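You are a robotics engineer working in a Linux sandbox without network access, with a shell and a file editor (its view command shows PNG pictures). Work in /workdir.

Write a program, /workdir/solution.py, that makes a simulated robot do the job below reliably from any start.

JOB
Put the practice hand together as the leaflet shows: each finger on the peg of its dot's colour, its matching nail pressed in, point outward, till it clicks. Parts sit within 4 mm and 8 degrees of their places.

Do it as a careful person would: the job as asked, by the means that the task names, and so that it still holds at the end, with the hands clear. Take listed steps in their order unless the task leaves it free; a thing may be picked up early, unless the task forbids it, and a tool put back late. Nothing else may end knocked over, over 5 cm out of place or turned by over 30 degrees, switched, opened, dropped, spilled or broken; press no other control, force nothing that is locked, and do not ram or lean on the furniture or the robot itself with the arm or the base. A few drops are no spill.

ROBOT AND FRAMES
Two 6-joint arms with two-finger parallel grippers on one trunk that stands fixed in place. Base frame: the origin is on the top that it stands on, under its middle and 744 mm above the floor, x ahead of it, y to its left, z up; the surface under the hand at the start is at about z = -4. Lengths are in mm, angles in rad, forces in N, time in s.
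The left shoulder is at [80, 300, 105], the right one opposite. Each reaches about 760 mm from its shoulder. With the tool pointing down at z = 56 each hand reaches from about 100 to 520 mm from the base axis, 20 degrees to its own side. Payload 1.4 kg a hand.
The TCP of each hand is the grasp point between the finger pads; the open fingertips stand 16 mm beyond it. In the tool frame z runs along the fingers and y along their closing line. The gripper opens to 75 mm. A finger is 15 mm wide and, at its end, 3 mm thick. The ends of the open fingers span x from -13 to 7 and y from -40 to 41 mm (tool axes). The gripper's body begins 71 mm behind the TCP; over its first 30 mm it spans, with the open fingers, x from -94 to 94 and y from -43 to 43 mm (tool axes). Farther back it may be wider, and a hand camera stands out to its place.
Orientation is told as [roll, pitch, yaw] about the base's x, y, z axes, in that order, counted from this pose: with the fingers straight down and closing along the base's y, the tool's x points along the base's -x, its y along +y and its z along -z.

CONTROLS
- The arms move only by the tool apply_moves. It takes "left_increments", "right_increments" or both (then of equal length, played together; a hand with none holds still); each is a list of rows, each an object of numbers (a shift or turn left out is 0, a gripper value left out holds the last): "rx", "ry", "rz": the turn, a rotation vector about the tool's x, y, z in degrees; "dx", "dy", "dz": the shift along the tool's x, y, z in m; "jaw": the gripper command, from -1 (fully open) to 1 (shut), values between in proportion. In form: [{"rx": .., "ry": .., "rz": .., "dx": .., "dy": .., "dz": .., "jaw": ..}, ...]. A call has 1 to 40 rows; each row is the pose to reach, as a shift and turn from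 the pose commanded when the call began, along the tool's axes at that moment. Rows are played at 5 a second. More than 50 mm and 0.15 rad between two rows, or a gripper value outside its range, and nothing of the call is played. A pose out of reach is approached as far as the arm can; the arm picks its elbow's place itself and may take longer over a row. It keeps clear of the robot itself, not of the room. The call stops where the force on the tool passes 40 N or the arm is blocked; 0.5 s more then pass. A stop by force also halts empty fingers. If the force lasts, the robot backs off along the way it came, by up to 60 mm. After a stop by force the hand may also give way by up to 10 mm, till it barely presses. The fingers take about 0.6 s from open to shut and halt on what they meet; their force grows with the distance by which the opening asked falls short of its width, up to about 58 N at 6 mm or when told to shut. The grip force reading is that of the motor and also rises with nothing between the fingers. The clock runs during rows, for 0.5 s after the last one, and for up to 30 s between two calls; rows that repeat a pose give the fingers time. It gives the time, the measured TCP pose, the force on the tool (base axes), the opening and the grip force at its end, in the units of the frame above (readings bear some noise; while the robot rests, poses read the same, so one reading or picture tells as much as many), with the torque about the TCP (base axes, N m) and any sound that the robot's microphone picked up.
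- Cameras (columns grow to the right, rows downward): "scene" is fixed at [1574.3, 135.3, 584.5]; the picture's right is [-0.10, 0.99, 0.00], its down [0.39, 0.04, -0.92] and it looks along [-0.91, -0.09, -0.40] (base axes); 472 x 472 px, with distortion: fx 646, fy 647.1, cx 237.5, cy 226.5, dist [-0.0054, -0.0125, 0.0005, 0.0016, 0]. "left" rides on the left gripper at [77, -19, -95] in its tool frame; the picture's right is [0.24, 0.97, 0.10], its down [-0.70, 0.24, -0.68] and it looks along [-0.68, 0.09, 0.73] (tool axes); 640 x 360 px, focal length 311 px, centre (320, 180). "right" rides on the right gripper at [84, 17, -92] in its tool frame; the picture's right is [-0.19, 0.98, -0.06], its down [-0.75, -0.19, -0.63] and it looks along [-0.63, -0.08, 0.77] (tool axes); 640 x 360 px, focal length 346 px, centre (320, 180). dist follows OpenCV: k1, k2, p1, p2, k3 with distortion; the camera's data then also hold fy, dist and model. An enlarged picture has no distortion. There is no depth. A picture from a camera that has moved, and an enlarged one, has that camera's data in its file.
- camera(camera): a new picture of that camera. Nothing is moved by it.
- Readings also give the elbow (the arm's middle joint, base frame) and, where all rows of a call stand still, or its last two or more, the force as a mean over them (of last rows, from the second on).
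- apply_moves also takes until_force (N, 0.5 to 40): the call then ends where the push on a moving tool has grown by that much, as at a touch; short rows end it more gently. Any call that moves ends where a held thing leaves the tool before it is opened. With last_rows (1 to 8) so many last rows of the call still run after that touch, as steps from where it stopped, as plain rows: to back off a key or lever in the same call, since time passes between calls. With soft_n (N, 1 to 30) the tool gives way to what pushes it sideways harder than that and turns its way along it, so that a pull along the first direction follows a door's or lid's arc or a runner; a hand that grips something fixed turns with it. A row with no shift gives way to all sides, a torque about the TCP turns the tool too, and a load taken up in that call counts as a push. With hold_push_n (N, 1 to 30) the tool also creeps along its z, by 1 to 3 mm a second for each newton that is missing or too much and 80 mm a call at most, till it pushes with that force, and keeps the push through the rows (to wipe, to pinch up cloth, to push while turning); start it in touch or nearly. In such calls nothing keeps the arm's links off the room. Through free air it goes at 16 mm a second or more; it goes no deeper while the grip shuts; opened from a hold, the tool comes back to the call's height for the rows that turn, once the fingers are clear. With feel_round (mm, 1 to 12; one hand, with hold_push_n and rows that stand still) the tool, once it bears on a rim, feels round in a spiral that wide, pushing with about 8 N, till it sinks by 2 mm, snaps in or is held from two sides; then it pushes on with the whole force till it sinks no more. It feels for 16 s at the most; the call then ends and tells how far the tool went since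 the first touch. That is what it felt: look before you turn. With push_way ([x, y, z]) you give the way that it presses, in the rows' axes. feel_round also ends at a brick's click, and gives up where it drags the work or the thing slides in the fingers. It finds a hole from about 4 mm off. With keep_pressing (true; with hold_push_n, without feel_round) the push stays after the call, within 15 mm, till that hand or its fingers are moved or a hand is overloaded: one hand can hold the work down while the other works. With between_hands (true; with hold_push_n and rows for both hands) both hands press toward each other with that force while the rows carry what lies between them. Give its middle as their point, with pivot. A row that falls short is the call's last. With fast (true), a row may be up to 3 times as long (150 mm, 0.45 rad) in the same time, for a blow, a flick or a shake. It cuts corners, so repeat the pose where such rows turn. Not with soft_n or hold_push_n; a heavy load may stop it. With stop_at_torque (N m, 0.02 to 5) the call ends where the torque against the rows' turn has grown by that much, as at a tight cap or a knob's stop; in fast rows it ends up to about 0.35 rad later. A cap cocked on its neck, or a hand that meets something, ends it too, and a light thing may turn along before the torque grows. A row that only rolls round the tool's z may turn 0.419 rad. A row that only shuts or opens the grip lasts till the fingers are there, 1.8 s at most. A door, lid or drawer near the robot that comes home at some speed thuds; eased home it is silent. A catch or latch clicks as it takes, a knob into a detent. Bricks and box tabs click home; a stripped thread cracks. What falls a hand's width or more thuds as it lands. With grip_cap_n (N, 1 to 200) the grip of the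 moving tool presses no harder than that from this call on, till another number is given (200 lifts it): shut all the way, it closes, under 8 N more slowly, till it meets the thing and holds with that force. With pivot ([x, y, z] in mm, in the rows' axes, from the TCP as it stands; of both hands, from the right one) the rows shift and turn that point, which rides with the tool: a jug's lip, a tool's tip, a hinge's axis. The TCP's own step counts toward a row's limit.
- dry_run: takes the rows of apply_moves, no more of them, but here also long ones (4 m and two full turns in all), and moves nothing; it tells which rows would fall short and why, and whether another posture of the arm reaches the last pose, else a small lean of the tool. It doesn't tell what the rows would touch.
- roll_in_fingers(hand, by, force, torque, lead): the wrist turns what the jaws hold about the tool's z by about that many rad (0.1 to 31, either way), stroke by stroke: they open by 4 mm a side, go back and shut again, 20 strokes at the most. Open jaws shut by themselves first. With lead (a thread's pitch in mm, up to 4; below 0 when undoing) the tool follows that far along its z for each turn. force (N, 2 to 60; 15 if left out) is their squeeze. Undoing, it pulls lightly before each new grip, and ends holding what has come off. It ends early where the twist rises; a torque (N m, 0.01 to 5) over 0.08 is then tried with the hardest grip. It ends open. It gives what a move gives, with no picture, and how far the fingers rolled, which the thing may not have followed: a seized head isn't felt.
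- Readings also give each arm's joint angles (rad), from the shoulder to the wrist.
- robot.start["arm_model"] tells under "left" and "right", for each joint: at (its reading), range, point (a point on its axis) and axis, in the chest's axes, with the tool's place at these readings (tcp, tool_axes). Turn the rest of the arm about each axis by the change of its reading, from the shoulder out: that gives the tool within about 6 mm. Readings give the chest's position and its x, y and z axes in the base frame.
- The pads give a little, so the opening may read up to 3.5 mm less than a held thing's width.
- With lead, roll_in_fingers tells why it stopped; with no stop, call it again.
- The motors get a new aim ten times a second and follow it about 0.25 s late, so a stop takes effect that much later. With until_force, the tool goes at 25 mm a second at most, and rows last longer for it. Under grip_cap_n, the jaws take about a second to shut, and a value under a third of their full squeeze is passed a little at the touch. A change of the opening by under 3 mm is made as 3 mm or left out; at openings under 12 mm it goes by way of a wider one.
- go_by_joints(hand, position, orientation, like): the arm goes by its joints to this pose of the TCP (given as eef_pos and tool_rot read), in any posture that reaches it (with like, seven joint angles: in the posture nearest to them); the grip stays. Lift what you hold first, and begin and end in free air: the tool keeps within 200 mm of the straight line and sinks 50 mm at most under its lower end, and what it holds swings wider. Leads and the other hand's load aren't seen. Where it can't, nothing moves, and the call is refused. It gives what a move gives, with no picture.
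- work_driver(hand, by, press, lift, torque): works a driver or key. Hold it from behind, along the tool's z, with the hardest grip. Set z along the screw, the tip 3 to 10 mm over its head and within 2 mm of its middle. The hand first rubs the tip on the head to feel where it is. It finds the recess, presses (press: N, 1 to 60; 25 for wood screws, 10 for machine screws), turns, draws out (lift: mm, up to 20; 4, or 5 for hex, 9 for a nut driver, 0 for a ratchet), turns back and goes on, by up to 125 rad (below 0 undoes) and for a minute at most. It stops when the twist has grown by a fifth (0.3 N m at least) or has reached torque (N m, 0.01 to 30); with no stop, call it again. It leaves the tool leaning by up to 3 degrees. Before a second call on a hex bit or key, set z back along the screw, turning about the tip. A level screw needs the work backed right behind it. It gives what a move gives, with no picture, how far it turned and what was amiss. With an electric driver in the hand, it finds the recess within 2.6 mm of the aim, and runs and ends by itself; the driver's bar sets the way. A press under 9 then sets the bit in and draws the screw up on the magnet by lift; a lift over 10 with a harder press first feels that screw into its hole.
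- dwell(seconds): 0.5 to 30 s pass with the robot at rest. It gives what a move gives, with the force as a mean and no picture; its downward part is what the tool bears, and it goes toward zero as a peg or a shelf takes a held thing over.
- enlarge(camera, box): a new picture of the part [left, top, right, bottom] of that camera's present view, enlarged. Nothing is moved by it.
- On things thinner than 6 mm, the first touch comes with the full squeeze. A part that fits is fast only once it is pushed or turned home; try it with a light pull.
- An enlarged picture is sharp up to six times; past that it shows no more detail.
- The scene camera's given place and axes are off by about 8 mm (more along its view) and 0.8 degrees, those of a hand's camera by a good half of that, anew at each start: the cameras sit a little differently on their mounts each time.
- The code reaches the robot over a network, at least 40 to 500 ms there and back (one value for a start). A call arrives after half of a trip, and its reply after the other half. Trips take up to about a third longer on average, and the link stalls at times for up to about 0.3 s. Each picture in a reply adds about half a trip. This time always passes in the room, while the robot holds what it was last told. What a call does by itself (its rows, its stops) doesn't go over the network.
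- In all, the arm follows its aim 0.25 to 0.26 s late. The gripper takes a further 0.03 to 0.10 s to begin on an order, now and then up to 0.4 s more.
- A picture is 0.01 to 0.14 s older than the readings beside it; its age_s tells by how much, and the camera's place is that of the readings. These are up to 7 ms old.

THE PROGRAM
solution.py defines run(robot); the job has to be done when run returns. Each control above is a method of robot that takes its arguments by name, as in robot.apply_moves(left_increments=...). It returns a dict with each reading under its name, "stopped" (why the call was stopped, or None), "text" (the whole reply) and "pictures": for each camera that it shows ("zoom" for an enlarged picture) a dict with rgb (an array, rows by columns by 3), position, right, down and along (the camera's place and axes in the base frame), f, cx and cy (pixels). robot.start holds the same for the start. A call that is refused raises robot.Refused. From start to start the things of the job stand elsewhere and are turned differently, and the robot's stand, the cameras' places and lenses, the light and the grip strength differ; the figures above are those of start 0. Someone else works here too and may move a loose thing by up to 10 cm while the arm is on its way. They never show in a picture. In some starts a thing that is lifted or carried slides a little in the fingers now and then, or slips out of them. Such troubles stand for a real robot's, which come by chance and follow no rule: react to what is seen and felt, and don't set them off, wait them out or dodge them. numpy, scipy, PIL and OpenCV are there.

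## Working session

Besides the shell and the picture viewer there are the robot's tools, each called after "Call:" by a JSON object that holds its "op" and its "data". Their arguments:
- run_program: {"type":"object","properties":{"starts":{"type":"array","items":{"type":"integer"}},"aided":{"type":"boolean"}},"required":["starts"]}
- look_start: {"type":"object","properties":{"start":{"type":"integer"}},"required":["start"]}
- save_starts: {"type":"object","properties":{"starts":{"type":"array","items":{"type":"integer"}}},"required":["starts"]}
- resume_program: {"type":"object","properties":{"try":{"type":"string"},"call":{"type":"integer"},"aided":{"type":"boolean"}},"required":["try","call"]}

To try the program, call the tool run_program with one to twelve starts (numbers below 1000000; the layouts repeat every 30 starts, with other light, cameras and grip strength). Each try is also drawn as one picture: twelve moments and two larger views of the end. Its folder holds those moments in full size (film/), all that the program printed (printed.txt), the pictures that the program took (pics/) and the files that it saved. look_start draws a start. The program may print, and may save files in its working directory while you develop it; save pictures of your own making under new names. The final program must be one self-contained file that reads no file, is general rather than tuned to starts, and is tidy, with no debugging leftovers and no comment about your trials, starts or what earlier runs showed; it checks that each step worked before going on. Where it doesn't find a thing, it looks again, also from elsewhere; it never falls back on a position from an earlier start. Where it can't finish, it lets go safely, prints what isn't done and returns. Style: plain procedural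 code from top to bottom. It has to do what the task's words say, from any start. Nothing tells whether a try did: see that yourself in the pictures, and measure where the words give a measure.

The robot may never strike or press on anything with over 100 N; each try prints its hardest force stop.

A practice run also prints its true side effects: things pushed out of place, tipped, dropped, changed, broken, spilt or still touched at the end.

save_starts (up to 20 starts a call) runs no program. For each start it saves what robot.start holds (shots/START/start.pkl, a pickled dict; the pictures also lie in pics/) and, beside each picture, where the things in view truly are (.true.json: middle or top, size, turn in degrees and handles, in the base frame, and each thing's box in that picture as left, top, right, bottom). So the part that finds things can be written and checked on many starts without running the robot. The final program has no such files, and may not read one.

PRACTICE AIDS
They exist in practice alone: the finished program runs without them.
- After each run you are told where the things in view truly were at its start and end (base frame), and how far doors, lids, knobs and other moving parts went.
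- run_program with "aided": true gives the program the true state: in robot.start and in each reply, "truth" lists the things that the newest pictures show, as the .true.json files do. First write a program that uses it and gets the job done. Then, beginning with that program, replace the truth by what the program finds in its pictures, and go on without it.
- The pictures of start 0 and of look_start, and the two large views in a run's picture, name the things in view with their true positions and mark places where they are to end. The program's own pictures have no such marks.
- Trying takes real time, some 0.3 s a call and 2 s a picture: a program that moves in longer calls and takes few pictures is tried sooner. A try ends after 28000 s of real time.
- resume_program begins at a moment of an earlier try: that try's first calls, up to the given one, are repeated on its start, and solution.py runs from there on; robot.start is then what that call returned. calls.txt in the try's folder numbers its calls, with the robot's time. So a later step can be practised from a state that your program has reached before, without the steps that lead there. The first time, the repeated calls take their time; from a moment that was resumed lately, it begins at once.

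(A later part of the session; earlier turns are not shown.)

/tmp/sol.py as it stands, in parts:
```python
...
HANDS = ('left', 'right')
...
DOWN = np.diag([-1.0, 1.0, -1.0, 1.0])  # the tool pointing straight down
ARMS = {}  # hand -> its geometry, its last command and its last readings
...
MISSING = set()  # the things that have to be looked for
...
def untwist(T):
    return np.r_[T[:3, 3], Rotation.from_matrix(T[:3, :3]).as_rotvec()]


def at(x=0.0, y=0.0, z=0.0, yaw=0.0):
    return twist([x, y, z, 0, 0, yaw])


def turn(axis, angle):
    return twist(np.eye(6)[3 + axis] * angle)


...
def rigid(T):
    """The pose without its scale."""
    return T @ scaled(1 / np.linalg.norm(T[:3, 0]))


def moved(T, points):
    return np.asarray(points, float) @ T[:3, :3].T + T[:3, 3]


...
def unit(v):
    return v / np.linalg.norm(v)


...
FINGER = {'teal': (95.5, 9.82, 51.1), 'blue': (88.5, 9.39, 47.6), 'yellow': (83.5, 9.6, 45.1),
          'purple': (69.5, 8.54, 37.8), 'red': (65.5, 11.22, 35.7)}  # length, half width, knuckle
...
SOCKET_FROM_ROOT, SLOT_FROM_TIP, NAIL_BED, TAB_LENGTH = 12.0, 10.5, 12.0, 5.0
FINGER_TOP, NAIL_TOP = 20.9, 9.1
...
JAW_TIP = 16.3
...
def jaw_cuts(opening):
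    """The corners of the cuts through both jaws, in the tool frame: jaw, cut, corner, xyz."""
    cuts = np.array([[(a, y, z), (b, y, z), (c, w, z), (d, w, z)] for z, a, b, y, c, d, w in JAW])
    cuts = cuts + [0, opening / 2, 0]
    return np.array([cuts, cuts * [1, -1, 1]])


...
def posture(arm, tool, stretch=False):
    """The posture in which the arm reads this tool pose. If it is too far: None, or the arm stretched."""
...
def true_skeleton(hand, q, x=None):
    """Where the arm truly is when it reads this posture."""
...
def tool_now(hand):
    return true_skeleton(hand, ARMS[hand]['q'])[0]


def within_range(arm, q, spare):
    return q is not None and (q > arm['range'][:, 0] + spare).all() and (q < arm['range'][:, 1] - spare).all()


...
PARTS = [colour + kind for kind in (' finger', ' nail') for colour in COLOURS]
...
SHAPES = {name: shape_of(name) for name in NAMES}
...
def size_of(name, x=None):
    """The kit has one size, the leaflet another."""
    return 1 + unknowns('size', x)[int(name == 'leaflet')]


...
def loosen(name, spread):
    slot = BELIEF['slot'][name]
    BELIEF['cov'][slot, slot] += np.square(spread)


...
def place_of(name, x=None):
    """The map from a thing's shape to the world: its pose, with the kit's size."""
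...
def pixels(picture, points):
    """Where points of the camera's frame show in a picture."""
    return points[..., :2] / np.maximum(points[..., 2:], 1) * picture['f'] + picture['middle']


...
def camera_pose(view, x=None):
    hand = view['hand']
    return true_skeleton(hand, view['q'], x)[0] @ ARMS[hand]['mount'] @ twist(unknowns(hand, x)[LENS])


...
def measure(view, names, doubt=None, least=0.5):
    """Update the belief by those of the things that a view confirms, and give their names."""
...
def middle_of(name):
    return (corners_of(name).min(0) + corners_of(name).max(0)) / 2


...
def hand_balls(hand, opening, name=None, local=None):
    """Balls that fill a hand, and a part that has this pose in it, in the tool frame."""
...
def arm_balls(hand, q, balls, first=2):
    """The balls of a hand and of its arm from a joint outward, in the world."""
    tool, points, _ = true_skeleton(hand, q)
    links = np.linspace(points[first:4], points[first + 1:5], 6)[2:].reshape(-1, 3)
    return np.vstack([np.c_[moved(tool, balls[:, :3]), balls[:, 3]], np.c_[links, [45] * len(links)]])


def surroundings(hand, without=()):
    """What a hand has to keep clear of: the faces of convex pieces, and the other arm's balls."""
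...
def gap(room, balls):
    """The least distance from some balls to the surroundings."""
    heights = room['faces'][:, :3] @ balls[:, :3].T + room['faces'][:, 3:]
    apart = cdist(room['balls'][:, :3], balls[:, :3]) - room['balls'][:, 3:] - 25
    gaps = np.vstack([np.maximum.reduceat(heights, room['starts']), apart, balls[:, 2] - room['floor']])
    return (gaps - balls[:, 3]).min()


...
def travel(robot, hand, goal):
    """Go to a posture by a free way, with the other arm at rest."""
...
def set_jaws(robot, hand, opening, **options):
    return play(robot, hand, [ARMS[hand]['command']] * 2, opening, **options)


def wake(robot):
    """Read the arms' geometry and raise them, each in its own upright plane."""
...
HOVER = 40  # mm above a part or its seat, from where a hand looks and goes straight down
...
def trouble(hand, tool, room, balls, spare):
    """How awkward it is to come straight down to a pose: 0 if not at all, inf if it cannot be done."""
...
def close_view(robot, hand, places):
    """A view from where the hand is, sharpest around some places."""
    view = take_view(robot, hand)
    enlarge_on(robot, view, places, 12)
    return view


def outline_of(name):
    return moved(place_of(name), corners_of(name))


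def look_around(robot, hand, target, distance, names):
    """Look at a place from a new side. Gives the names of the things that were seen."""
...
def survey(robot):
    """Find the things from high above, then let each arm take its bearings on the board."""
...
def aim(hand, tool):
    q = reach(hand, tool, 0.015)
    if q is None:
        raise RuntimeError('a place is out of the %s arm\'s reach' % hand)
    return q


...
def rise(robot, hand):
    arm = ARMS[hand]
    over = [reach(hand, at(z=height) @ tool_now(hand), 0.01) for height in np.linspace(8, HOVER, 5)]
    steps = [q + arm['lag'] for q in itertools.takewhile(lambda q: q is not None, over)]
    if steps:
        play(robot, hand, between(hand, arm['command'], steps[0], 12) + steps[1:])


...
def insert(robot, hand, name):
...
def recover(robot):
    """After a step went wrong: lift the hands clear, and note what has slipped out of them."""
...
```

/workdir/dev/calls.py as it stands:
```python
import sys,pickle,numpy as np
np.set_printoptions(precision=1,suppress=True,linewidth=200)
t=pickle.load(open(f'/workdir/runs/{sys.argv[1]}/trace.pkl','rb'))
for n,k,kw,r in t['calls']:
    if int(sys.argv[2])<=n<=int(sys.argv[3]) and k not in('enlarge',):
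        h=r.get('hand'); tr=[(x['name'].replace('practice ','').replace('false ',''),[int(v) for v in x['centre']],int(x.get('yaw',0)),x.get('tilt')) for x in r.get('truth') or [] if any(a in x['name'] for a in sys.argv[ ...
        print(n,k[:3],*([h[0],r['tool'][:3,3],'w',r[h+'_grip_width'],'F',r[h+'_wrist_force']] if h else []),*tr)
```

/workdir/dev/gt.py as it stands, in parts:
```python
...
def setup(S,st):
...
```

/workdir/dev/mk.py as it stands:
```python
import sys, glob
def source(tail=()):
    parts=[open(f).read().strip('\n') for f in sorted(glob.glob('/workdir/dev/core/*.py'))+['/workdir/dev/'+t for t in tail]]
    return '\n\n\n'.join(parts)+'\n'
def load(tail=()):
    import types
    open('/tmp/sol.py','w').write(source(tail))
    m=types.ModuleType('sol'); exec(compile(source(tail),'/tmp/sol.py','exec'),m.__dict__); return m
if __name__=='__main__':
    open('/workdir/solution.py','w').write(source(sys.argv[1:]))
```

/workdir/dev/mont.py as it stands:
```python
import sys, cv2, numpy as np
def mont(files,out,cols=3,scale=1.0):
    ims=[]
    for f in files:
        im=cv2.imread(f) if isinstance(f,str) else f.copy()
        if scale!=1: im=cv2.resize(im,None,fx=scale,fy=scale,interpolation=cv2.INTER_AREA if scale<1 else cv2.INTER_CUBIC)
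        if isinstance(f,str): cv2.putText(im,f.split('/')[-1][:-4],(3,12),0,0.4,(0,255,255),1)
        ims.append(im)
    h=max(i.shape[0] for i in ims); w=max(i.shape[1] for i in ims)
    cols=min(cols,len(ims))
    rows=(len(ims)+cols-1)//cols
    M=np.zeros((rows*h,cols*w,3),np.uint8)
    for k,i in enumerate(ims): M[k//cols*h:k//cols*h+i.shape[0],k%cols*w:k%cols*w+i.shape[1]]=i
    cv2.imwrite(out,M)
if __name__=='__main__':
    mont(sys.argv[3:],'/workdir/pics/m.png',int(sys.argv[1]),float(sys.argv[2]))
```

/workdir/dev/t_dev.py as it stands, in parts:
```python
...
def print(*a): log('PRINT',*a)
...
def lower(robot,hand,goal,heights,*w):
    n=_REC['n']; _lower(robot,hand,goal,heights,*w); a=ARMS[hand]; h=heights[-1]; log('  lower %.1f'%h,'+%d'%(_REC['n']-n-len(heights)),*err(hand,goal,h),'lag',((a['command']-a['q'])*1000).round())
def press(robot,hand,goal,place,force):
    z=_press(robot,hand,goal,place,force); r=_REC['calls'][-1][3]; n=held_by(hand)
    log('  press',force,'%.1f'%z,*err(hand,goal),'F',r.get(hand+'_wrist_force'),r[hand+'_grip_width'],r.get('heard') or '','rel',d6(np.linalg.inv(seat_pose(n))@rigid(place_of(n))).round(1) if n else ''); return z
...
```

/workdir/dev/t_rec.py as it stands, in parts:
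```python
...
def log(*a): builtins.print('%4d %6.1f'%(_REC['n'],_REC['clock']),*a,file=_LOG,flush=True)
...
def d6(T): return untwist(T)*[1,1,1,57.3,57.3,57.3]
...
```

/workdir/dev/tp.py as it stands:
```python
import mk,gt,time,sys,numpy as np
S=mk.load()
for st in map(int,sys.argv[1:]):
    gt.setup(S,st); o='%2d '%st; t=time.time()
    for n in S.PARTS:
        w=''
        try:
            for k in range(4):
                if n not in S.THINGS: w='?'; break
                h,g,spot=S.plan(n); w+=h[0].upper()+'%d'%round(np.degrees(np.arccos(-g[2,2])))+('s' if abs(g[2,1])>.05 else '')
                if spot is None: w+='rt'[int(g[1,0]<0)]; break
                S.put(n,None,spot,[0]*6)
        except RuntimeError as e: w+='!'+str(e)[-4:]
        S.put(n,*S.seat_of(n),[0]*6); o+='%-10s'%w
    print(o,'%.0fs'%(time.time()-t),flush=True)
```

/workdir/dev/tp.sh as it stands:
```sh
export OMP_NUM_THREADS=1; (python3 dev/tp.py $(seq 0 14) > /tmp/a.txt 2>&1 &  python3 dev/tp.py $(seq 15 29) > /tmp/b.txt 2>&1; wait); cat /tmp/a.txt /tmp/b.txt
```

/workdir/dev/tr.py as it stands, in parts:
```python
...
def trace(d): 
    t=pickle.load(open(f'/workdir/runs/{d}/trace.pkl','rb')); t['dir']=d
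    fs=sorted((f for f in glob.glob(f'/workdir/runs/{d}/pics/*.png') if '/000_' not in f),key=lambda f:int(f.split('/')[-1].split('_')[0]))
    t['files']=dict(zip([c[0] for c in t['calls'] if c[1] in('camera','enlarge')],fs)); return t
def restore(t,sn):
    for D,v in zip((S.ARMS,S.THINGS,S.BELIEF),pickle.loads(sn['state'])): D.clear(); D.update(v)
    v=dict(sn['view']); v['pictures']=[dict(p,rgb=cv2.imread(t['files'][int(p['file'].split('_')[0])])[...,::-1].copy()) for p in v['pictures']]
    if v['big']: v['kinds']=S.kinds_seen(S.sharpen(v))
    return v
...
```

```bash
cd /workdir && sed -n 212,223p runs/019_start7/log.txt | cut -c1-200; python3 dev/calls.py 019_start7 495 516 "yellow false" "board"; ls runs/019_start7; ls runs/019_start7/film; python3 - <<'E'
import sys; sys.path.insert(0,'/workdir/dev')
import tr,pickle,numpy as np
S=tr.S
t=tr.trace('019_start7')
sn=[s for s in t['snaps'] if s['n']<=505 and s['kind']=='measure'][-1]
v=tr.restore(t,sn); print(sn['n'])
S.measure(v,sn['args'][0])
q=[c for c in t['calls'] if c[0]==513][0][3]['q']; S.ARMS['left']['q']=q
print('q',q); T=S.tool_now('left'); print(T)
print('board',S.d6(S.rigid(S.place_of('board'))),'nail',S.d6(S.rigid(S.place_of('yellow nail'))))
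print('cam',(T@S.ARMS['left']['mount'])[:3,3])
print(S.true_skeleton('left',q)[1])
room=S.surroundings('left',['yellow nail'])
b=S.arm_balls('left',q,S.hand_balls('left',23))
g=np.array([S.gap(room,x[None]) for x in b]); i=np.argsort(g)
print([(b[k].round(),g[k].round(1)) for k in i if b[k,3]>0][:5])
print(S.moved(np.linalg.inv(T),S.moved(S.place_of('board'),S.SHAPES['board'][1][1]['corners'])))
print(S.moved(np.linalg.inv(T),S.moved(S.place_of('board'),S.SHAPES['board'][1][0]['corners'])))
E
```

```text
 484  574.4 PLAN yellow nail right right grip [ 0.1 -2.5  6.9] [ 0. -0. -1.] t [120.  87.   1.  15.   2.  16.] 0s
 487  580.9   measure r yen:93  cam [-0. -0. -0.] [ 0.   0.1 -0.1 -0.   0.2 -0. ]
 490  584.9   lower 2.0 +0 [ 0.3 -0.6  0.9] [ 0.1 -0.1  0.2] lag [ 2. 11.  1. -4.  3.  5.]
 491  586.2   press 1 -0.1 [-0.3 -0.7 -0.2] [-0.2  0.1  0. ] F [0.4, 1.1, 3.7] 14.2  rel [ 83.8 246.3 -18.3  12.4 -11.1 -86.2]
 495  589.3   measure r yen:92  cam [0.1 0.  0.5] [-0.1  0.3  0.1  0.5 -0.1 -0.4]
 495  589.3 PLAN yellow nail None left grip [ 0.  -2.6  6.4] [ 0.  0. -1.] r direct 0s
 501  602.7   measure l yen:100  cam [-0.1 -0.1  0. ] [ 0.1  0.9  0.  -0.4 -0.1 -0.1]
 503  605.5   lower 18.0 +0 [0.9 0.1 0.7] [ 0.  -0.5 -0.2] lag [-4.  7.  3. -6. -3. -0.]
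 505  605.5   measure l yen:99  cam [-0.1 -0.2 -0. ] [ 0.3  0.4  0.  -0.1 -0.1 -0.1]
 513  613.7   lower 0.0 +5 [ 0.4 -0.6  3.9] [-0.4 -0.4  0. ] lag [  2.  42.  32. -39. -15. -11.]
 514  615.0 PRINT the yellow nail is not where it was
 525  618.7   measure l bob:97  cam [ 0.1 -0.1 -0. ] [ 0.3  0.1 -0.  -0.   0.   0. ]
496 app l [326.9 358.1 380.6] w 23.8 F [1.3, -0.1, -1.3] ('hand board', [311, 23, 19], 85, 0) ('yellow nail', [127, 78, -5], 16, 15)
497 app ('hand board', [311, 23, 19], 85, 0) ('yellow nail', [127, 78, -5], 16, 15)
498 app r [ 325.6 -349.1  364.7] w 24.2 F [-0.5, 1.7, 0.4] ('hand board', [311, 23, 19], 85, 0) ('yellow nail', [127, 78, -5], 16, 15)
499 app l [123.   78.7  65.3] w 23.8 F [0.9, -0.5, 0.3] ('hand board', [311, 23, 19], 85, 0) ('yellow nail', [127, 78, -5], 16, 15)
500 cam ('hand board', [311, 23, 19], 85, 0) ('yellow nail', [127, 78, -5], 16, 15)
502 app l [123.1  80.4  47.5] w 23.8 F [-1.0, 0.4, 0.3] ('hand board', [311, 23, 19], 85, 0) ('yellow nail', [127, 78, -5], 16, 15)
503 app l [123.   79.9  41.4] w 23.8 F [0.6, -0.2, 0.1] ('hand board', [311, 23, 19], 85, 0) ('yellow nail', [127, 78, -5], 16, 15)
504 cam ('hand board', [311, 23, 19], 85, 0) ('yellow nail', [127, 78, -5], 16, 15)
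506 app l [121.9  80.5  32. ] w 23.8 F [-0.3, -0.1, 1.0] ('hand board', [311, 23, 19], 85, 0) ('yellow nail', [127, 78, -5], 16, 15)
507 app l [121.8  79.8  28.2] w 23.8 F [-0.8, 1.9, 2.9] ('hand board', [311, 23, 19], 85, 0) ('yellow nail', [127, 78, -5], 16, 15)
508 app l [122.2  79.8  27.9] w 23.8 F [-0.9, 0.3, 4.7] ('hand board', [311, 23, 19], 85, 0) ('yellow nail', [127, 78, -5], 16, 15)
509 app l [122.5  79.6  27.3] w 23.8 F [-0.8, 0.5, 7.3] ('hand board', [311, 23, 19], 85, 0) ('yellow nail', [127, 78, -5], 16, 15)
510 app l [122.6  79.4  27. ] w 23.8 F [-1.2, 1.8, 8.3] ('hand board', [311, 23, 19], 85, 0) ('yellow nail', [127, 78, -5], 16, 15)
511 app l [122.5  79.7  26.9] w 23.6 F [-1.3, -1.6, 9.7] ('hand board', [311, 23, 19], 85, 0) ('yellow nail', [127, 78, -5], 16, 15)
512 app l [122.9  80.   26.9] w 23.8 F [-1.6, 2.8, 10.6] ('hand board', [311, 23, 19], 85, 0) ('yellow nail', [127, 78, -5], 16, 15)
513 app l [122.5  79.7  26.8] w 23.8 F [-0.5, 0.2, 10.7] ('hand board', [311, 23, 19], 85, 0) ('yellow nail', [127, 78, -5], 16, 15)
514 app l [117.2  80.8  23.1] w 0.0 F [-0.4, -1.3, 7.1] ('hand board', [311, 23, 19], 85, 0) ('yellow nail', [127, 81, -4], 16, 37)
515 app l [118.5  93.6 136.2] w 0.0 F [1.0, -0.9, -0.5] ('hand board', [312, 23, 19], 85, 0) ('yellow nail', [128, 84, -4], 23, 39)
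516 cam ('hand board', [312, 23, 19], 85, 0) ('yellow nail', [128, 84, -4], 23, 39)
calls.txt
film
film.png
log.txt
pics
printed.txt
solution.py
trace.pkl
00_0s.png
01_21s.png
02_65s.png
03_99s.png
04_134s.png
05_175s.png
06_247s.png
07_307s.png
08_379s.png
09_471s.png
10_653s.png
11_752s.png
505
q [-1.27  0.34  1.68  1.39 -0.01 -0.04]
[[ -0.26   0.96  -0.06 122.5 ]
 [  0.93   0.26   0.24  79.69]
 [  0.25   0.01  -0.97  26.76]
 [  0.     0.     0.     1.  ]]Traceback (most recent call last):
  File "<stdin>", line 10, in <module>
AttributeError: module 'sol' has no attribute 'd6'
```

```bash
cd /workdir && python3 - <<'E'
import sys; sys.path.insert(0,'/workdir/dev')
import tr,pickle,numpy as np
S=tr.S
d6=lambda T:S.untwist(T)*[1,1,1,57.3,57.3,57.3]
t=tr.trace('019_start7')
sn=[s for s in t['snaps'] if s['n']<=505 and s['kind']=='measure'][-1]
v=tr.restore(t,sn); print(sn['n'])
S.measure(v,sn['args'][0])
q=[c for c in t['calls'] if c[0]==513][0][3]['q']; S.ARMS['left']['q']=q
T=S.tool_now('left')
print('board',d6(S.rigid(S.place_of('board'))),'nail',d6(S.rigid(S.place_of('yellow nail'))))
print('cam',(T@S.ARMS['left']['mount'])[:3,3])
print(S.true_skeleton('left',q)[1])
room=S.surroundings('left',['yellow nail'])
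b=S.arm_balls('left',q,S.hand_balls('left',23))
g=np.array([S.gap(room,x[None]) for x in b]); i=np.argsort(g)
print([(b[k].round(),g[k].round(1)) for k in i if b[k,3]>0][:5])
print(S.moved(np.linalg.inv(T),S.moved(S.place_of('board'),S.SHAPES['board'][1][1]['corners'])))
print(S.moved(np.linalg.inv(T),S.moved(S.place_of('board'),S.SHAPES['board'][1][0]['corners'])))
print(d6(np.linalg.inv(T)@S.rigid(S.place_of('yellow nail'))))
print(S.moved(np.linalg.inv(T)@S.place_of('yellow nail'),S.SHAPES['yellow nail'][1][0]['corners']))
E
python3 dev/tr.py 019_start7 1 505
```

```text
505
board [307.49  23.42   0.04  -0.03   0.02  84.4 ] nail [120.09  88.3    1.58  14.79   1.76  15.41]
cam [ 90.34 126.64 134.71]
[[ 50.38 300.51 115.53]
 [ 56.35 281.42 115.72]
 [ 76.77 193.24 363.7 ]
 [146.88 -20.01 248.55]
 [143.26  -1.83 176.88]
 [143.26  -1.83 176.88]]
[(array([177.,  -8.,  89.,  16.]), np.float64(18.7)), (array([148., -16.,  89.,  16.]), np.float64(20.2)), (array([170.,  16.,  96.,  16.]), np.float64(25.0)), (array([141.,   8.,  95.,  16.]), np.float64(28.9)), (array([164.,  39., 102.,  16.]), np.float64(31.2))]
[[-114.44   48.77   -1.38]
 [-109.31   35.03   -0.21]
 [ -53.66   72.81   14.58]
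 [ -48.54   59.06   15.75]
 [-100.77   49.35  -54.31]
 [ -95.64   35.61  -53.13]
 [ -39.99   73.39  -38.35]
 [ -34.87   59.64  -37.17]]
[[-246.94  237.45  -33.54]
 [-162.7    11.66  -14.26]
 [ -51.33  314.82   17.83]
 [  32.91   89.02   37.12]
 [-243.79  237.59  -45.76]
 [-159.55   11.79  -26.47]
 [ -48.17  314.96    5.62]
 [  36.07   89.16   24.9 ]]
[   2.38   -0.31   26.61 -126.94 -126.86    0.03]
[[ 10.97   3.74  21.13]
 [ 10.95   3.76  18.19]
 [ 10.97  -4.3   21.08]
 [ 10.95  -4.28  18.14]
 [  4.99   7.45  21.39]
 [  4.96   7.48  17.1 ]
 [  4.98  -8.    21.29]
 [  4.95  -7.98  17.  ]
 [-12.93   6.09  21.61]
 [-12.95   6.12  17.77]
 [-12.94  -6.63  21.53]
 [-12.96  -6.6   17.68]
 [-20.32   1.69  21.17]
 [-20.34   1.7   19.35]
 [-20.33  -2.21  21.15]
 [-20.34  -2.2   19.33]]
505 ['yellow nail']
```

View /workdir/pics/m.png

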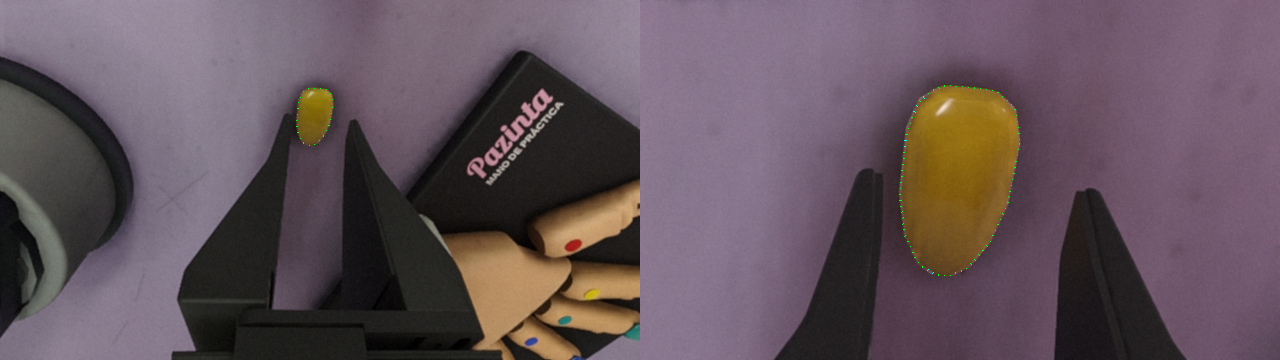

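```bash
cd /workdir && python3 - <<'E'
import sys; sys.path.insert(0,'/workdir/dev')
import tr,pickle,numpy as np,cv2
S=tr.S
t=tr.trace('019_start7')
sn=[s for s in t['snaps'] if s['n']<=505 and s['kind']=='measure'][-1]
v=tr.restore(t,sn)
S.measure(v,sn['args'][0])
for n in range(506,515):
    r=[c for c in t['calls'] if c[0]==n][0][3]
    print(n,r['tool'][:3,3],S.true_skeleton('left',r['cmd'])[0][:3,3],(r['cmd']-r['q'])*1000,r['left_wrist_torque'],r['left_wrist_force'])
T=[c for c in t['calls'] if c[0]==513][0][3]['tool']
print(S.moved(T,S.jaw_cuts(23.8)[1,2:].reshape(-1,3)))
p=v['pictures'][0]; im=cv2.resize(p['rgb'][...,::-1],None,fx=2,fy=2); C=np.linalg.inv(S.camera_pose(v))
a=np.linspace(0,6.28,200)
for r,z,c in((60,0,(0,0,255)),(80,0,(0,255,0)),(45,60,(255,0,0))):
    for u in S.pixels(p,S.moved(C,np.c_[r*np.cos(a),r*np.sin(a),a*0+z])): cv2.circle(im,(int(u[0]*2),int(u[1]*2)),1,c,-1)
s=cv2.imread('/workdir/shots/7/pics/000_scene.png'); s=cv2.resize(s[150:400,120:370],(720,720),interpolation=cv2.INTER_CUBIC)
cv2.imwrite('/workdir/pics/m.png',np.hstack([im[:,:700],s]))
E
```

```text
506 [121.91  80.53  31.98] [121.29  80.28  29.68] [-1.9   5.17  3.44 -7.39 -2.42 -2.56] [0.04, 0.02, -0.03] [-0.3, -0.1, 1.0]
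507 [121.78  79.85  28.18] [121.47  80.13  24.61] [ -0.68   6.21   7.75 -12.61  -2.13  -4.6 ] [-0.37, -0.2, 0.0] [-0.8, 1.9, 2.9]
508 [122.19  79.76  27.89] [121.73  80.4   19.83] [ -1.29  13.08  18.21 -29.84  -2.32  -4.87] [-0.62, -0.35, 0.0] [-0.9, 0.3, 4.7]
509 [122.5   79.58  27.33] [121.73  80.75  16.84] [ -1.05  19.46  22.08 -35.9   -4.14  -5.92] [-0.67, -0.49, -0.06] [-0.8, 0.5, 7.3]
510 [122.6   79.38  27.04] [121.51  81.31  14.23] [ -1.07  25.71  26.02 -41.15  -5.21  -6.71] [-0.88, -0.56, 0.0] [-1.2, 1.8, 8.3]
511 [122.5   79.69  26.87] [120.8   83.3   12.46] [ -0.54  35.31  26.02 -37.26  -7.05  -8.01] [-0.94, -0.66, -0.06] [-1.3, -1.6, 9.7]
512 [122.9   79.99  26.87] [120.3   84.63  10.55] [ -0.07  41.36  29.39 -39.62 -11.66  -9.31] [-1.08, -0.69, -0.02] [-1.6, 2.8, 10.6]
513 [122.5   79.69  26.76] [119.63  85.42  10.22] [  2.38  41.68  31.88 -38.58 -15.   -10.54] [-1.0, -0.68, -0.11] [-0.5, 0.2, 10.7]
514 [117.19  80.8   23.06] [119.63  85.42  10.22] [  1.95  29.59  25.33 -35.93  14.12 -13.15] [0.0, 0.0, -0.02] [-0.4, -1.3, 7.1]
[[118.49  46.32  30.76]
 [108.12  83.75  40.77]
 [110.74  48.32  31.72]
 [102.68  77.42  39.49]
 [121.82  29.38  42.  ]
 [108.58  77.13  54.77]
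 [108.64  32.76  43.62]
 [ 97.64  72.44  54.23]
 [128.3   -0.83  61.82]
 [107.96  72.58  81.45]
 [103.99   5.45  64.81]
 [ 88.15  62.63  80.1 ]
 [130.27 -13.58  71.03]
 [115.27  40.55  85.5 ]
 [105.39 -17.39  71.52]
 [ 86.41  51.11  89.83]]
```

View /workdir/pics/m.png

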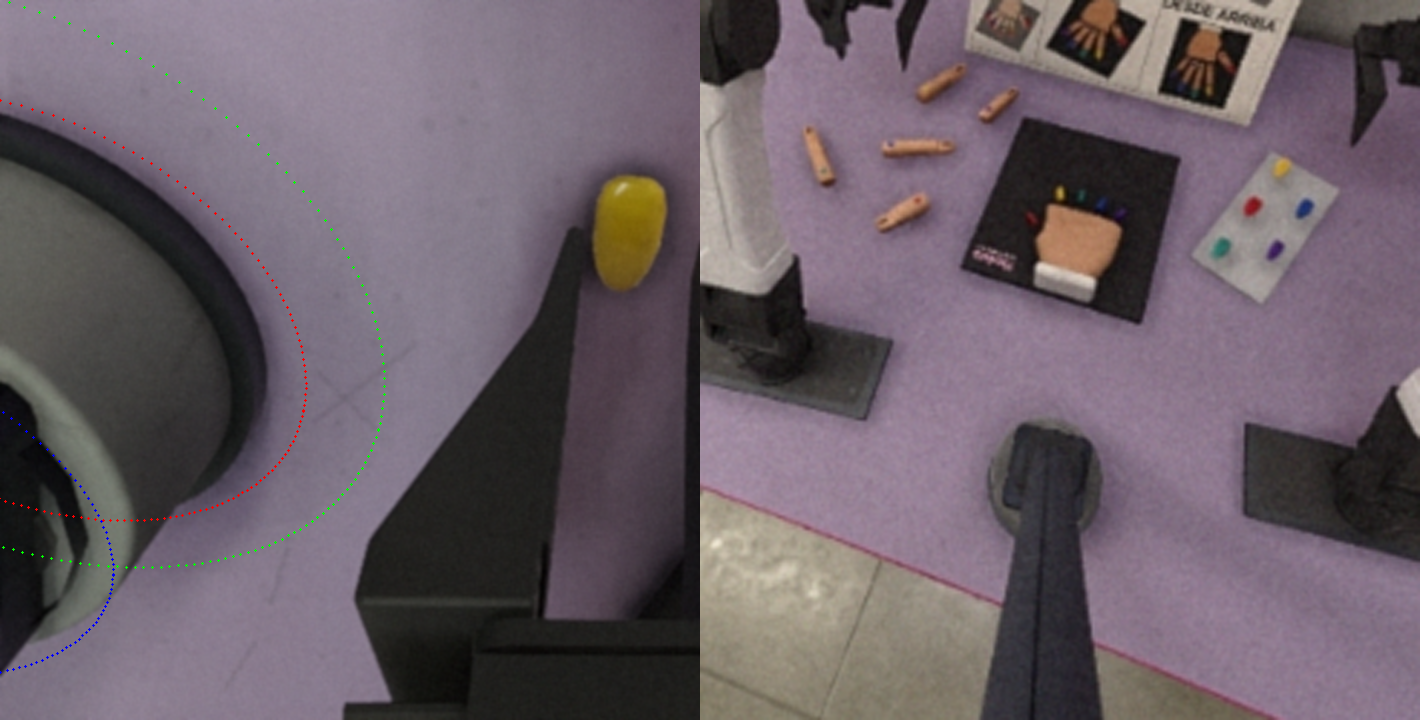

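```bash
cd /workdir && cat > /tmp/far.py <<'E'
import sys; sys.path.insert(0,'/workdir/dev')
import mk,gt,numpy as np,itertools,time
np.set_printoptions(precision=2,suppress=True,linewidth=200)
S=mk.load(); gt.setup(S,0)
a=S.ARMS['right']; print(a['range'].T,a['lengths'],a['wrist'],a['foot'])
D=[]
for st in range(30):
    gt.setup(S,st)
    d={n:min(np.linalg.norm(S.moved(S.place_of(n),S.middle_of(n))[:2]-x['foot'][:2]) for x in S.ARMS.values()) for n in S.PARTS if n in S.THINGS}
    D.append((st,int(max(v for n,v in d.items() if 'finger' in n)),int(max(v for n,v in d.items() if 'nail' in n))))
print(D)
gt.setup(S,0); a=S.ARMS['right']
balls=S.hand_balls('right',35)
def far(psi,ps,ss,ks):
    best=(0,)
    for p,s,k,way in itertools.product(ps,ss,ks,(-1,1)):
        g=S.at(yaw=np.radians(psi+90+k))@S.turn(1,np.radians(s))@S.turn(0,np.radians(p))@S.at(yaw=way*np.pi/2)@S.DOWN@S.at(z=-14)
        if g[0,2]<0.1: continue
        T=S.at(z=14)@g
        if (S.moved(T,balls[:,:3])[:,2]-balls[:,3])[balls[:,2]<-20].min()<3: continue
        for d in range(800,best[0] or 400,-5):
            if S.within_range(a,S.posture(a,S.at(a['foot'][0]+d,a['foot'][1])@T),.06): best=(d,p,s,k); break
    return best
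for P,Sd,K in((40,0,0),(40,30,0),(60,0,0),(60,20,0),(60,30,0),(60,40,0),(60,30,20),(60,30,40)):
    print(P,Sd,K,[far(psi,range(-P,P+1,10),range(-Sd,Sd+1,10),{-K,0,K}) for psi in(0,20,45,70,90)])
E
python3 /tmp/far.py
```

```text
[[-2.   -0.4   0.2  -0.5  -1.1  -2.06]
 [ 2.    2.    2.81  1.78  1.1   2.06]] [264.05 252.16  73.97] [ -44.06    0.06 -166.33] [  60.  -300.   105.1]
[(0, 731, 302), (1, 329, 300), (2, 423, 431), (3, 621, 310), (4, 439, 359), (5, 475, 384), (6, 401, 288), (7, 421, 373), (8, 541, 451), (9, 367, 334), (10, 341, 576), (11, 511, 404), (12, 474, 298), (13, 412, 404), (14, 342, 347), (15, 501, 368), (16, 445, 329), (17, 407, 285), (18, 411, 361), (19, 401, 290), (20, 360, 344), (21, 465, 434), (22, 417, 397), (23, 242, 401), (24, 379, 456), (25, 360, 328), (26, 384, 397), (27, 672, 321), (28, 513, 258), (29, 425, 389)]
40 0 0 [(640, -40, 0, 0), (635, -40, 0, 0), (600, -40, 0, 0), (560, -40, 0, 0), (0,)]
40 30 0 [(640, -40, -30, 0), (675, -40, 30, 0), (690, -40, 30, 0), (670, -40, 30, 0), (640, -20, 30, 0)]
60 0 0 [(640, -40, 0, 0), (635, -40, 0, 0), (600, -40, 0, 0), (560, -40, 0, 0), (0,)]
60 20 0 [(685, -50, -20, 0), (665, -40, 20, 0), (660, -40, 20, 0), (630, -40, 20, 0), (595, -20, 20, 0)]
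60 30 0 [(685, -50, -30, 0), (675, -40, 30, 0), (690, -40, 30, 0), (670, -40, 30, 0), (640, -20, 30, 0)]
60 40 0 [(685, -50, -40, 0), (690, -40, 40, 0), (715, -40, 40, 0), (705, -40, 40, 0), (685, -20, 40, 0)]
60 30 20 [(710, -50, -30, -20), (690, -40, 30, 20), (690, -40, 30, 0), (690, -40, 30, -20), (670, -40, 30, -20)]
60 30 40 [(715, -50, -30, -40), (710, -50, -30, -40), (690, -40, 30, 0), (685, -40, 30, -40), (705, 50, 30, 40)]
```

```bash
cd /workdir && cp -r dev/core dev/core_v1 && bash dev/tp.sh; cat dev/t_drop.py; grep -E "TRUTH" runs/018_start13/log.txt | cut -c1-150 | head -30
```

```text
 0 !nger     R24t      L24r      !nger     R32L0r    L0L16r    R0r       L0L16r    L0L0r     L0L8r      11s
 1 L0L0t     L8t       L0r       L0t       L16L0r    R0t       R0t       R0t       R0t       R0t        14s
 2 L0t       L0t       R10st     L0L0t     L10sr     R0t       R0t       R8t       R0L0t     R0t        11s
 3 L24R0t    R32R0t    L8R0r     !nger     R16r      R8r       R0R0t     R0r       L0R0t     R0r        17s
 4 L0t       R24r      L0r       L0L0t     L19sL0t   R0t       R0t       R0t       R0t       R0t        13s
 5 L16t      R0t       R13st     L0R0t     R0t       R0t       R0t       R0t       R0t       R0t        14s
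 6 L0L0t     L0t       L0t       L0t       L10sr     R0t       R0t       R0t       R0L0t     R0t        11s
 7 L0r       L0r       L0r       L0r       L0t       R0L8r     R0R0r     R0L0r     R0t       L32t       10s
 8 R10sR0t   L0t       L13st     L0t       R0t       R0t       R0t       R8t       R0t       R0t        13s
 9 L0r       L0L0r     L8r       L8t       R10sr     R0t       R0t       R0t       R0t       R0t        13s
10 R8r       R16r      R0L0r     R13sr     R8t       R8R16r    R32R16r   R32L0r    R16R16r   R16R0r     13s
11 L0L0t     L0L0t     L0L8t     L16L0t    R8t       R0t       R16t      R0t       R0L0t     R8t        18s
12 R24r      R0r       R8r       R0r       L0R8t     R8t       R16t      R8t       R16r      R16t       16s
13 R0t       L16t      L13sr     R0r       L0R0t     R0t       R0t       R0t       R0t       R0t        16s
14 R13st     R16t      L0t       L0t       L0r       R0t       R0t       R0t       R0t       R0t        14s
15 L8t       L24t      L0t       L0L0t     L8r       R0t       R0t       R0t       R0t       R0t        14s
16 L8R0r     L8t       L0r       L0R0r     R8L0t     R0R0r     R0R0r     R0L0r     R0R0r     R0L0t      16s
17 L0t       L0L0t     L0t       L0t       L0t       R0t       R0t       R0t       R0t       R0t        12s
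18 L0L0t     L8t       R8t       ?         L10sr     R0t       R8t       R0t       L32t      R8t        9s
19 L0r       R24r      L0r       L0R0r     L13st     R0L8r     R0L8r     R0L0r     R8t       L16t       13s
20 L0t       L0t       L8t       L0t       L8r       R0t       R0t       R0t       R0t       R0t        11s
21 L0R0t     L8r       L0R0r     L0r       L8r       R0t       R0t       R8t       R0t       R0t        14s
22 R0t       L0L0t     L0r       L0t       L13sr     R0t       R0t       R0t       R0t       R0t        10s
23 L0t       L0t       L16r      R10st     L8t       L0t       R0L0t     R0t       R0L0t     L0r        11s
24 L8r       L8r       R0t       R0t       L0R0t     R0t       R0t       R8t       R0t       R0t        13s
25 L0t       R8t       L0r       L0t       R8t       R0t       R0t       R0t       R8t       R0t        10s
26 R16t      L0t       L0L0t     L0L0t     L0r       L8t       L32t      R8t       L16t      R8t        14s
27 !nger     R40R0r    R26sR0r   L16R0r    R16t      L8t       R8r       R0r       R8r       R0r        16s
28 L0t       L0r       L8t       R24r      L10st     L0t       L16t      L16t      L0t       L0t        13s
29 L0r       L0r       L8r       L0r       L8L16r    R0t       R0t       R0t       R0t       R0L24r     14s
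def _run(robot):
    wake(robot); survey(robot); rng=np.random.default_rng(int(abs(place_of('board')[0,3])))
    for name in PARTS[5:]:
        if name in MISSING: find_again(robot,name)
    for k,name in enumerate(PARTS[5:]+PARTS[:5]):
        try:
            rooms={h:surroundings(h,[name,'holder']) for h in HANDS}; here=rigid(place_of(name))
            opts=sorted(((grip_cost(name,g)+trouble(h,here@g,rooms[h],hand_balls(h,width_of(name)+8),2.5),h,g) for h in HANDS for g in grips(name) if grip_cost(name,g)<1),key=lambda o:o[0])
            if opts[0][0]==np.inf: continue
            _,hand,grip=opts[0]; pick(robot,hand,name,grip)
            for spot in free_spots(name,[hand]):
                if k in(3,4,8,9): spot=rigid(place_of('board'))@at(*rng.uniform((-60,-70),(60,10)),20,rng.uniform(-3,3))
                T=at(z=45)@spot@twist(np.r_[0,0,0,rng.normal(0,.25,2),0])@grip
                q=reach(hand,T); q2=reach(hand,at(*rng.normal(0,30,2),25)@T)
                if q is not None and q2 is not None and min(clearance(hand,x,rooms[hand],present_balls(hand)) for x in(q,q2))>12: break
            travel(robot,hand,q2); play(robot,hand,between(hand,ARMS[hand]['command'],q)+[q]*2,45)
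            put(name,None,at(*spot[:2,3]),[60,60,.2,.002,.002,.3])
            for far in (260,330):
                travel(robot,hand,vantage(hand,spot[:3,3],far)); v=overview(robot,hand); measure(v,['board','holder']); log('DROPPED',name,spot[:2,3].round())
            tn={'teal':'practice middle finger','blue':'practice ring finger','yellow':'practice index finger','purple':'practice little finger','red':'practice thumb'}[name.split()[0]] if 'finger' in name else name.replace(' ',' false ')
            t=_REC['truth'].get(tn); log('TRUTH',t and {a:t[a] for a in t if a not in('box','handles')})
            if t: put(name,None,at(*t['centre'][:2]),[1]*6)
        except RuntimeError as e: print(e); recover(robot)
    for h in HANDS: travel(robot,h,ARMS[h]['rest'])
 179  194.7 TRUTH {'name': 'teal false nail', 'centre': [271.0, 29.0, -2.0], 'size': [16.0, 31.0, 10.0], 'yaw': 127.0, 'tilt': 180, 'foot_top_z': [-6.
 219  234.0 TRUTH {'name': 'blue false nail', 'centre': [204.0, 51.0, -2.0], 'size': [15.0, 31.0, 10.0], 'yaw': 139.0, 'tilt': 180, 'foot_top_z': [-6.
 258  271.5 TRUTH {'name': 'yellow false nail', 'centre': [238.0, 57.0, 1.0], 'size': [15.0, 31.0, 10.0], 'yaw': -69.0, 'tilt': 90, 'foot_top_z': [-6.
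 298  317.2 TRUTH {'name': 'purple false nail', 'centre': [352.0, -129.0, 10.0], 'size': [14.0, 31.0, 10.0], 'yaw': 145.0, 'tilt': 44, 'foot_top_z': [
 337  356.8 TRUTH {'name': 'red false nail', 'centre': [356.0, -104.0, 11.0], 'size': [18.0, 31.0, 10.0], 'yaw': -72.0, 'tilt': 180, 'foot_top_z': [6.
 379  412.4 TRUTH {'name': 'practice middle finger', 'centre': [135.0, 104.0, 4.0], 'size': [19.0, 96.0, 20.0], 'yaw': 160.0, 'tilt': 0, 'foot_top_z':
 420  459.6 TRUTH {'name': 'practice ring finger', 'centre': [366.0, 153.0, 4.0], 'size': [18.0, 89.0, 20.0], 'yaw': -174.0, 'tilt': 0, 'foot_top_z': 
 461  505.3 TRUTH {'name': 'practice index finger', 'centre': [336.0, 244.0, 4.0], 'size': [19.0, 84.0, 20.0], 'yaw': 136.0, 'tilt': 0, 'foot_top_z': 
 501  549.7 TRUTH {'name': 'practice little finger', 'centre': [353.0, -84.0, 17.0], 'size': [17.0, 69.0, 20.0], 'yaw': -102.0, 'tilt': 74, 'foot_top_
 542  596.6 TRUTH {'name': 'practice thumb', 'centre': [293.0, -113.0, 16.0], 'size': [22.0, 65.0, 20.0], 'yaw': -71.0, 'tilt': 0, 'foot_top_z': [6.0,
```

```bash
cd /workdir && cat > /tmp/far.py <<'E'
import sys; sys.path.insert(0,'/workdir/dev')
import mk,gt,numpy as np,itertools,time
np.set_printoptions(precision=2,suppress=True,linewidth=200)
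S=mk.load()
for st,n in((0,'teal'),(30,'teal'),(0,'purple'),(30,'purple'),(3,'purple'),(33,'purple'),(27,'teal'),(27,'blue')):
    gt.setup(S,st); name=n+' finger'; here=S.rigid(S.place_of(name)); m=S.moved(here,S.middle_of(name))
    h=min(S.HANDS,key=lambda h:np.linalg.norm(S.ARMS[h]['foot']-m)); a=S.ARMS[h]; r=(m-a['foot'])[:2]; D=np.linalg.norm(r)
    print(st,n,h,m,'D %.0f psi %.0f'%(D,np.degrees(np.arccos(r/D@here[:2,1]))),'size %.2f'%S.size_of(name),a['mount'][:3,3])
    res=[]
    for (y,z),way,p,s,k in itertools.product([(-14,10),(3,10),(28-S.FINGER[n][0],7)],(-1,1),range(-60,61,5),range(-30,31,10),range(-45,46,15)):
        g=S.at(0,y,z)@S.turn(2,np.radians(k))@S.turn(1,np.radians(s))@S.turn(0,np.radians(p))@S.at(yaw=way*np.pi/2)@S.DOWN
        if (here@g)[:2,2]@r<0.3*D: continue
        op=min(19/np.cos(np.radians(k))+35*abs(np.tan(np.radians(k)))+8,75)
        tips=S.jaw_cuts(op)[:,0].reshape(-1,3)-(0,0,S.JAW_TIP)
        d=min((S.moved(g,tips)[:,2].min()-2)/-g[2,2],6)
        T=here@g@S.at(z=d-S.JAW_TIP)
        hi=S.moved(T,S.jaw_cuts(19)[:,0])[...,2].min(1).max()
        if hi>14: continue
        if not S.within_range(a,S.posture(a,S.at(*-20*r/D)@T),.06): continue
        b=S.hand_balls(h,op); c=(S.moved(T,b[:,:3])[:,2]-b[:,3])[b[:,2]<-20].min()
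        if c<1: continue
        e=-20
        while S.within_range(a,S.posture(a,S.at(*(e+3)*r/D)@T),.06): e+=3
        res.append((e,y,p,s,k,round(d),round(hi),round(c)))
    res.sort(reverse=True)
    print('   ',[next((x for x in res if abs(x[4])<=K and abs(x[3])<=Sd),None) for K,Sd in((0,30),(15,30),(30,30),(45,30))])
E
python3 /tmp/far.py
```

```text
0 teal right [764.71 -97.24  10.36] D 733 psi 172 size 0.95 [ 83.12  15.38 -92.55]
    [(-17, 3, -45, 20, 0, -2, 11, 4), (4, 3, -50, -20, -15, -5, 13, 5), (4, 3, -50, -20, -15, -5, 13, 5), (4, 3, -50, -20, -15, -5, 13, 5)]
30 teal right [764.71 -97.24  10.36] D 733 psi 172 size 0.95 [ 84.16  14.39 -94.39]
    [(-17, 3, -45, 20, 0, -2, 11, 5), (4, 3, -50, -20, -15, -5, 13, 5), (4, 3, -50, -20, -15, -5, 13, 5), (4, 3, -50, -20, -15, -5, 13, 5)]
0 purple right [ 715.37 -203.13   10.36] D 662 psi 100 size 0.95 [ 83.12  15.38 -92.55]
    [None, (-8, -41.5, -50, -20, 15, -10, 13, 5), (-8, -41.5, -50, -20, 15, -10, 13, 5), (19, 3, -50, -10, 45, -4, 10, 3)]
30 purple right [ 715.37 -203.13   10.36] D 662 psi 100 size 0.95 [ 84.16  14.39 -94.39]
    [None, (-8, -41.5, -50, -20, 15, -10, 13, 5), (-8, -41.5, -50, -10, 30, -6, 9, 1), (19, 3, -50, -10, 45, -4, 10, 3)]
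3 purple right [ 676.93 -225.03   10.36] D 621 psi 93 size 0.96 [ 76.33  16.47 -94.46]
    [None, (13, -41.5, -45, 20, -15, -9, 13, 11), (22, -14, -45, 10, -30, 0, 8, 4), (52, -41.5, -50, 10, -45, -9, 10, 3)]
33 purple right [ 676.93 -225.03   10.36] D 621 psi 93 size 0.96 [ 75.93  10.07 -94.1 ]
    [None, (16, -41.5, -50, 20, -15, -10, 13, 3), (22, -14, -45, 10, -30, 0, 8, 4), (52, -41.5, -50, 10, -45, -9, 10, 5)]
27 teal right [684.85 -50.66  10.36] D 673 psi 120 size 0.97 [ 75.31  17.21 -93.83]
    [(4, 3, -50, -20, 0, -2, 11, 11), (46, 3, -55, -20, 15, -6, 13, 2), (46, 3, -55, -20, 15, -6, 13, 2), (46, 3, -55, -20, 15, -6, 13, 2)]
27 blue right [ 648.04 -196.83   10.37] D 597 psi 20 size 0.97 [ 75.31  17.21 -93.83]
    [(139, -60.5, 50, 20, 0, -7, 11, 11), (154, -60.5, 55, 20, 15, -12, 13, 2), (154, -60.5, 55, 20, 15, -12, 13, 2), (154, -60.5, 55, 20, 15, -12, 13, 2)]
```

```bash
cd /workdir && cat > dev/t_drag.py <<'E'
def drag(robot, name):
    colour = name.split()[0]
    ends = moved(place_of(name), [(0, 0, FINGER_TOP), (0, 22 - FINGER[colour][0], NAIL_BED)])
    hand, end = min(itertools.product(HANDS, ends), key=lambda o: np.linalg.norm(ARMS[o[0]]['foot'] - o[1]))
    out = unit((end - ARMS[hand]['foot']) * [1, 1, 0])
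    room, balls = surroundings(hand, [name]), hand_balls(hand, 0)
    for tilt, roll in itertools.product(np.arange(.3, 1.25, .05), (0, .5, -.5, 1, -1, 1.5, -1.5)):
        tool = at(*end, np.arctan2(out[1], out[0])) @ turn(1, -tilt) @ DOWN @ at(z=-JAW_TIP, yaw=roll)
        if trouble(hand, at(*8 * out) @ tool, room, balls, 8) < 1: break
    else: return log('no drag', name)
    log('DRAG', name, hand, tilt, roll, end)
    grip = np.linalg.solve(rigid(place_of(name)), tool)
    travel(robot, hand, aim(hand, at(z=HOVER) @ tool))
    loosen(name, [1.5, 1.5, 0, 0, 0, 0.03]); measure(close_view(robot, hand, outline_of(name)), [name])
    tool = rigid(place_of(name)) @ grip
    set_jaws(robot, hand, 3)
    lower(robot, hand, tool, (20, 10))
    for d in range(0, 101, 20):
        press(robot, hand, at(*-d * out) @ tool, end - d * out, 5)
        if d in (0, 100): robot.camera(camera='scene'); robot.camera(camera=hand)
    rise(robot, hand); set_jaws(robot, hand, 50)
    MISSING.add(name); look_around(robot, hand, end - 80 * out, 260, [name])
def _run(robot):
    wake(robot); survey(robot)
    for name in PARTS[:5]:
        if min(np.linalg.norm((a['foot'] - place_of(name)[:3, 3])[:2]) for a in ARMS.values()) > 530:
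            try: drag(robot, name)
            except RuntimeError as e: print(e); recover(robot)
    for h in HANDS: travel(robot,h,ARMS[h]['rest'])
E
python3 dev/mk.py t_rec.py t_dev.py t_drag.py
```

```text
(no output)
```

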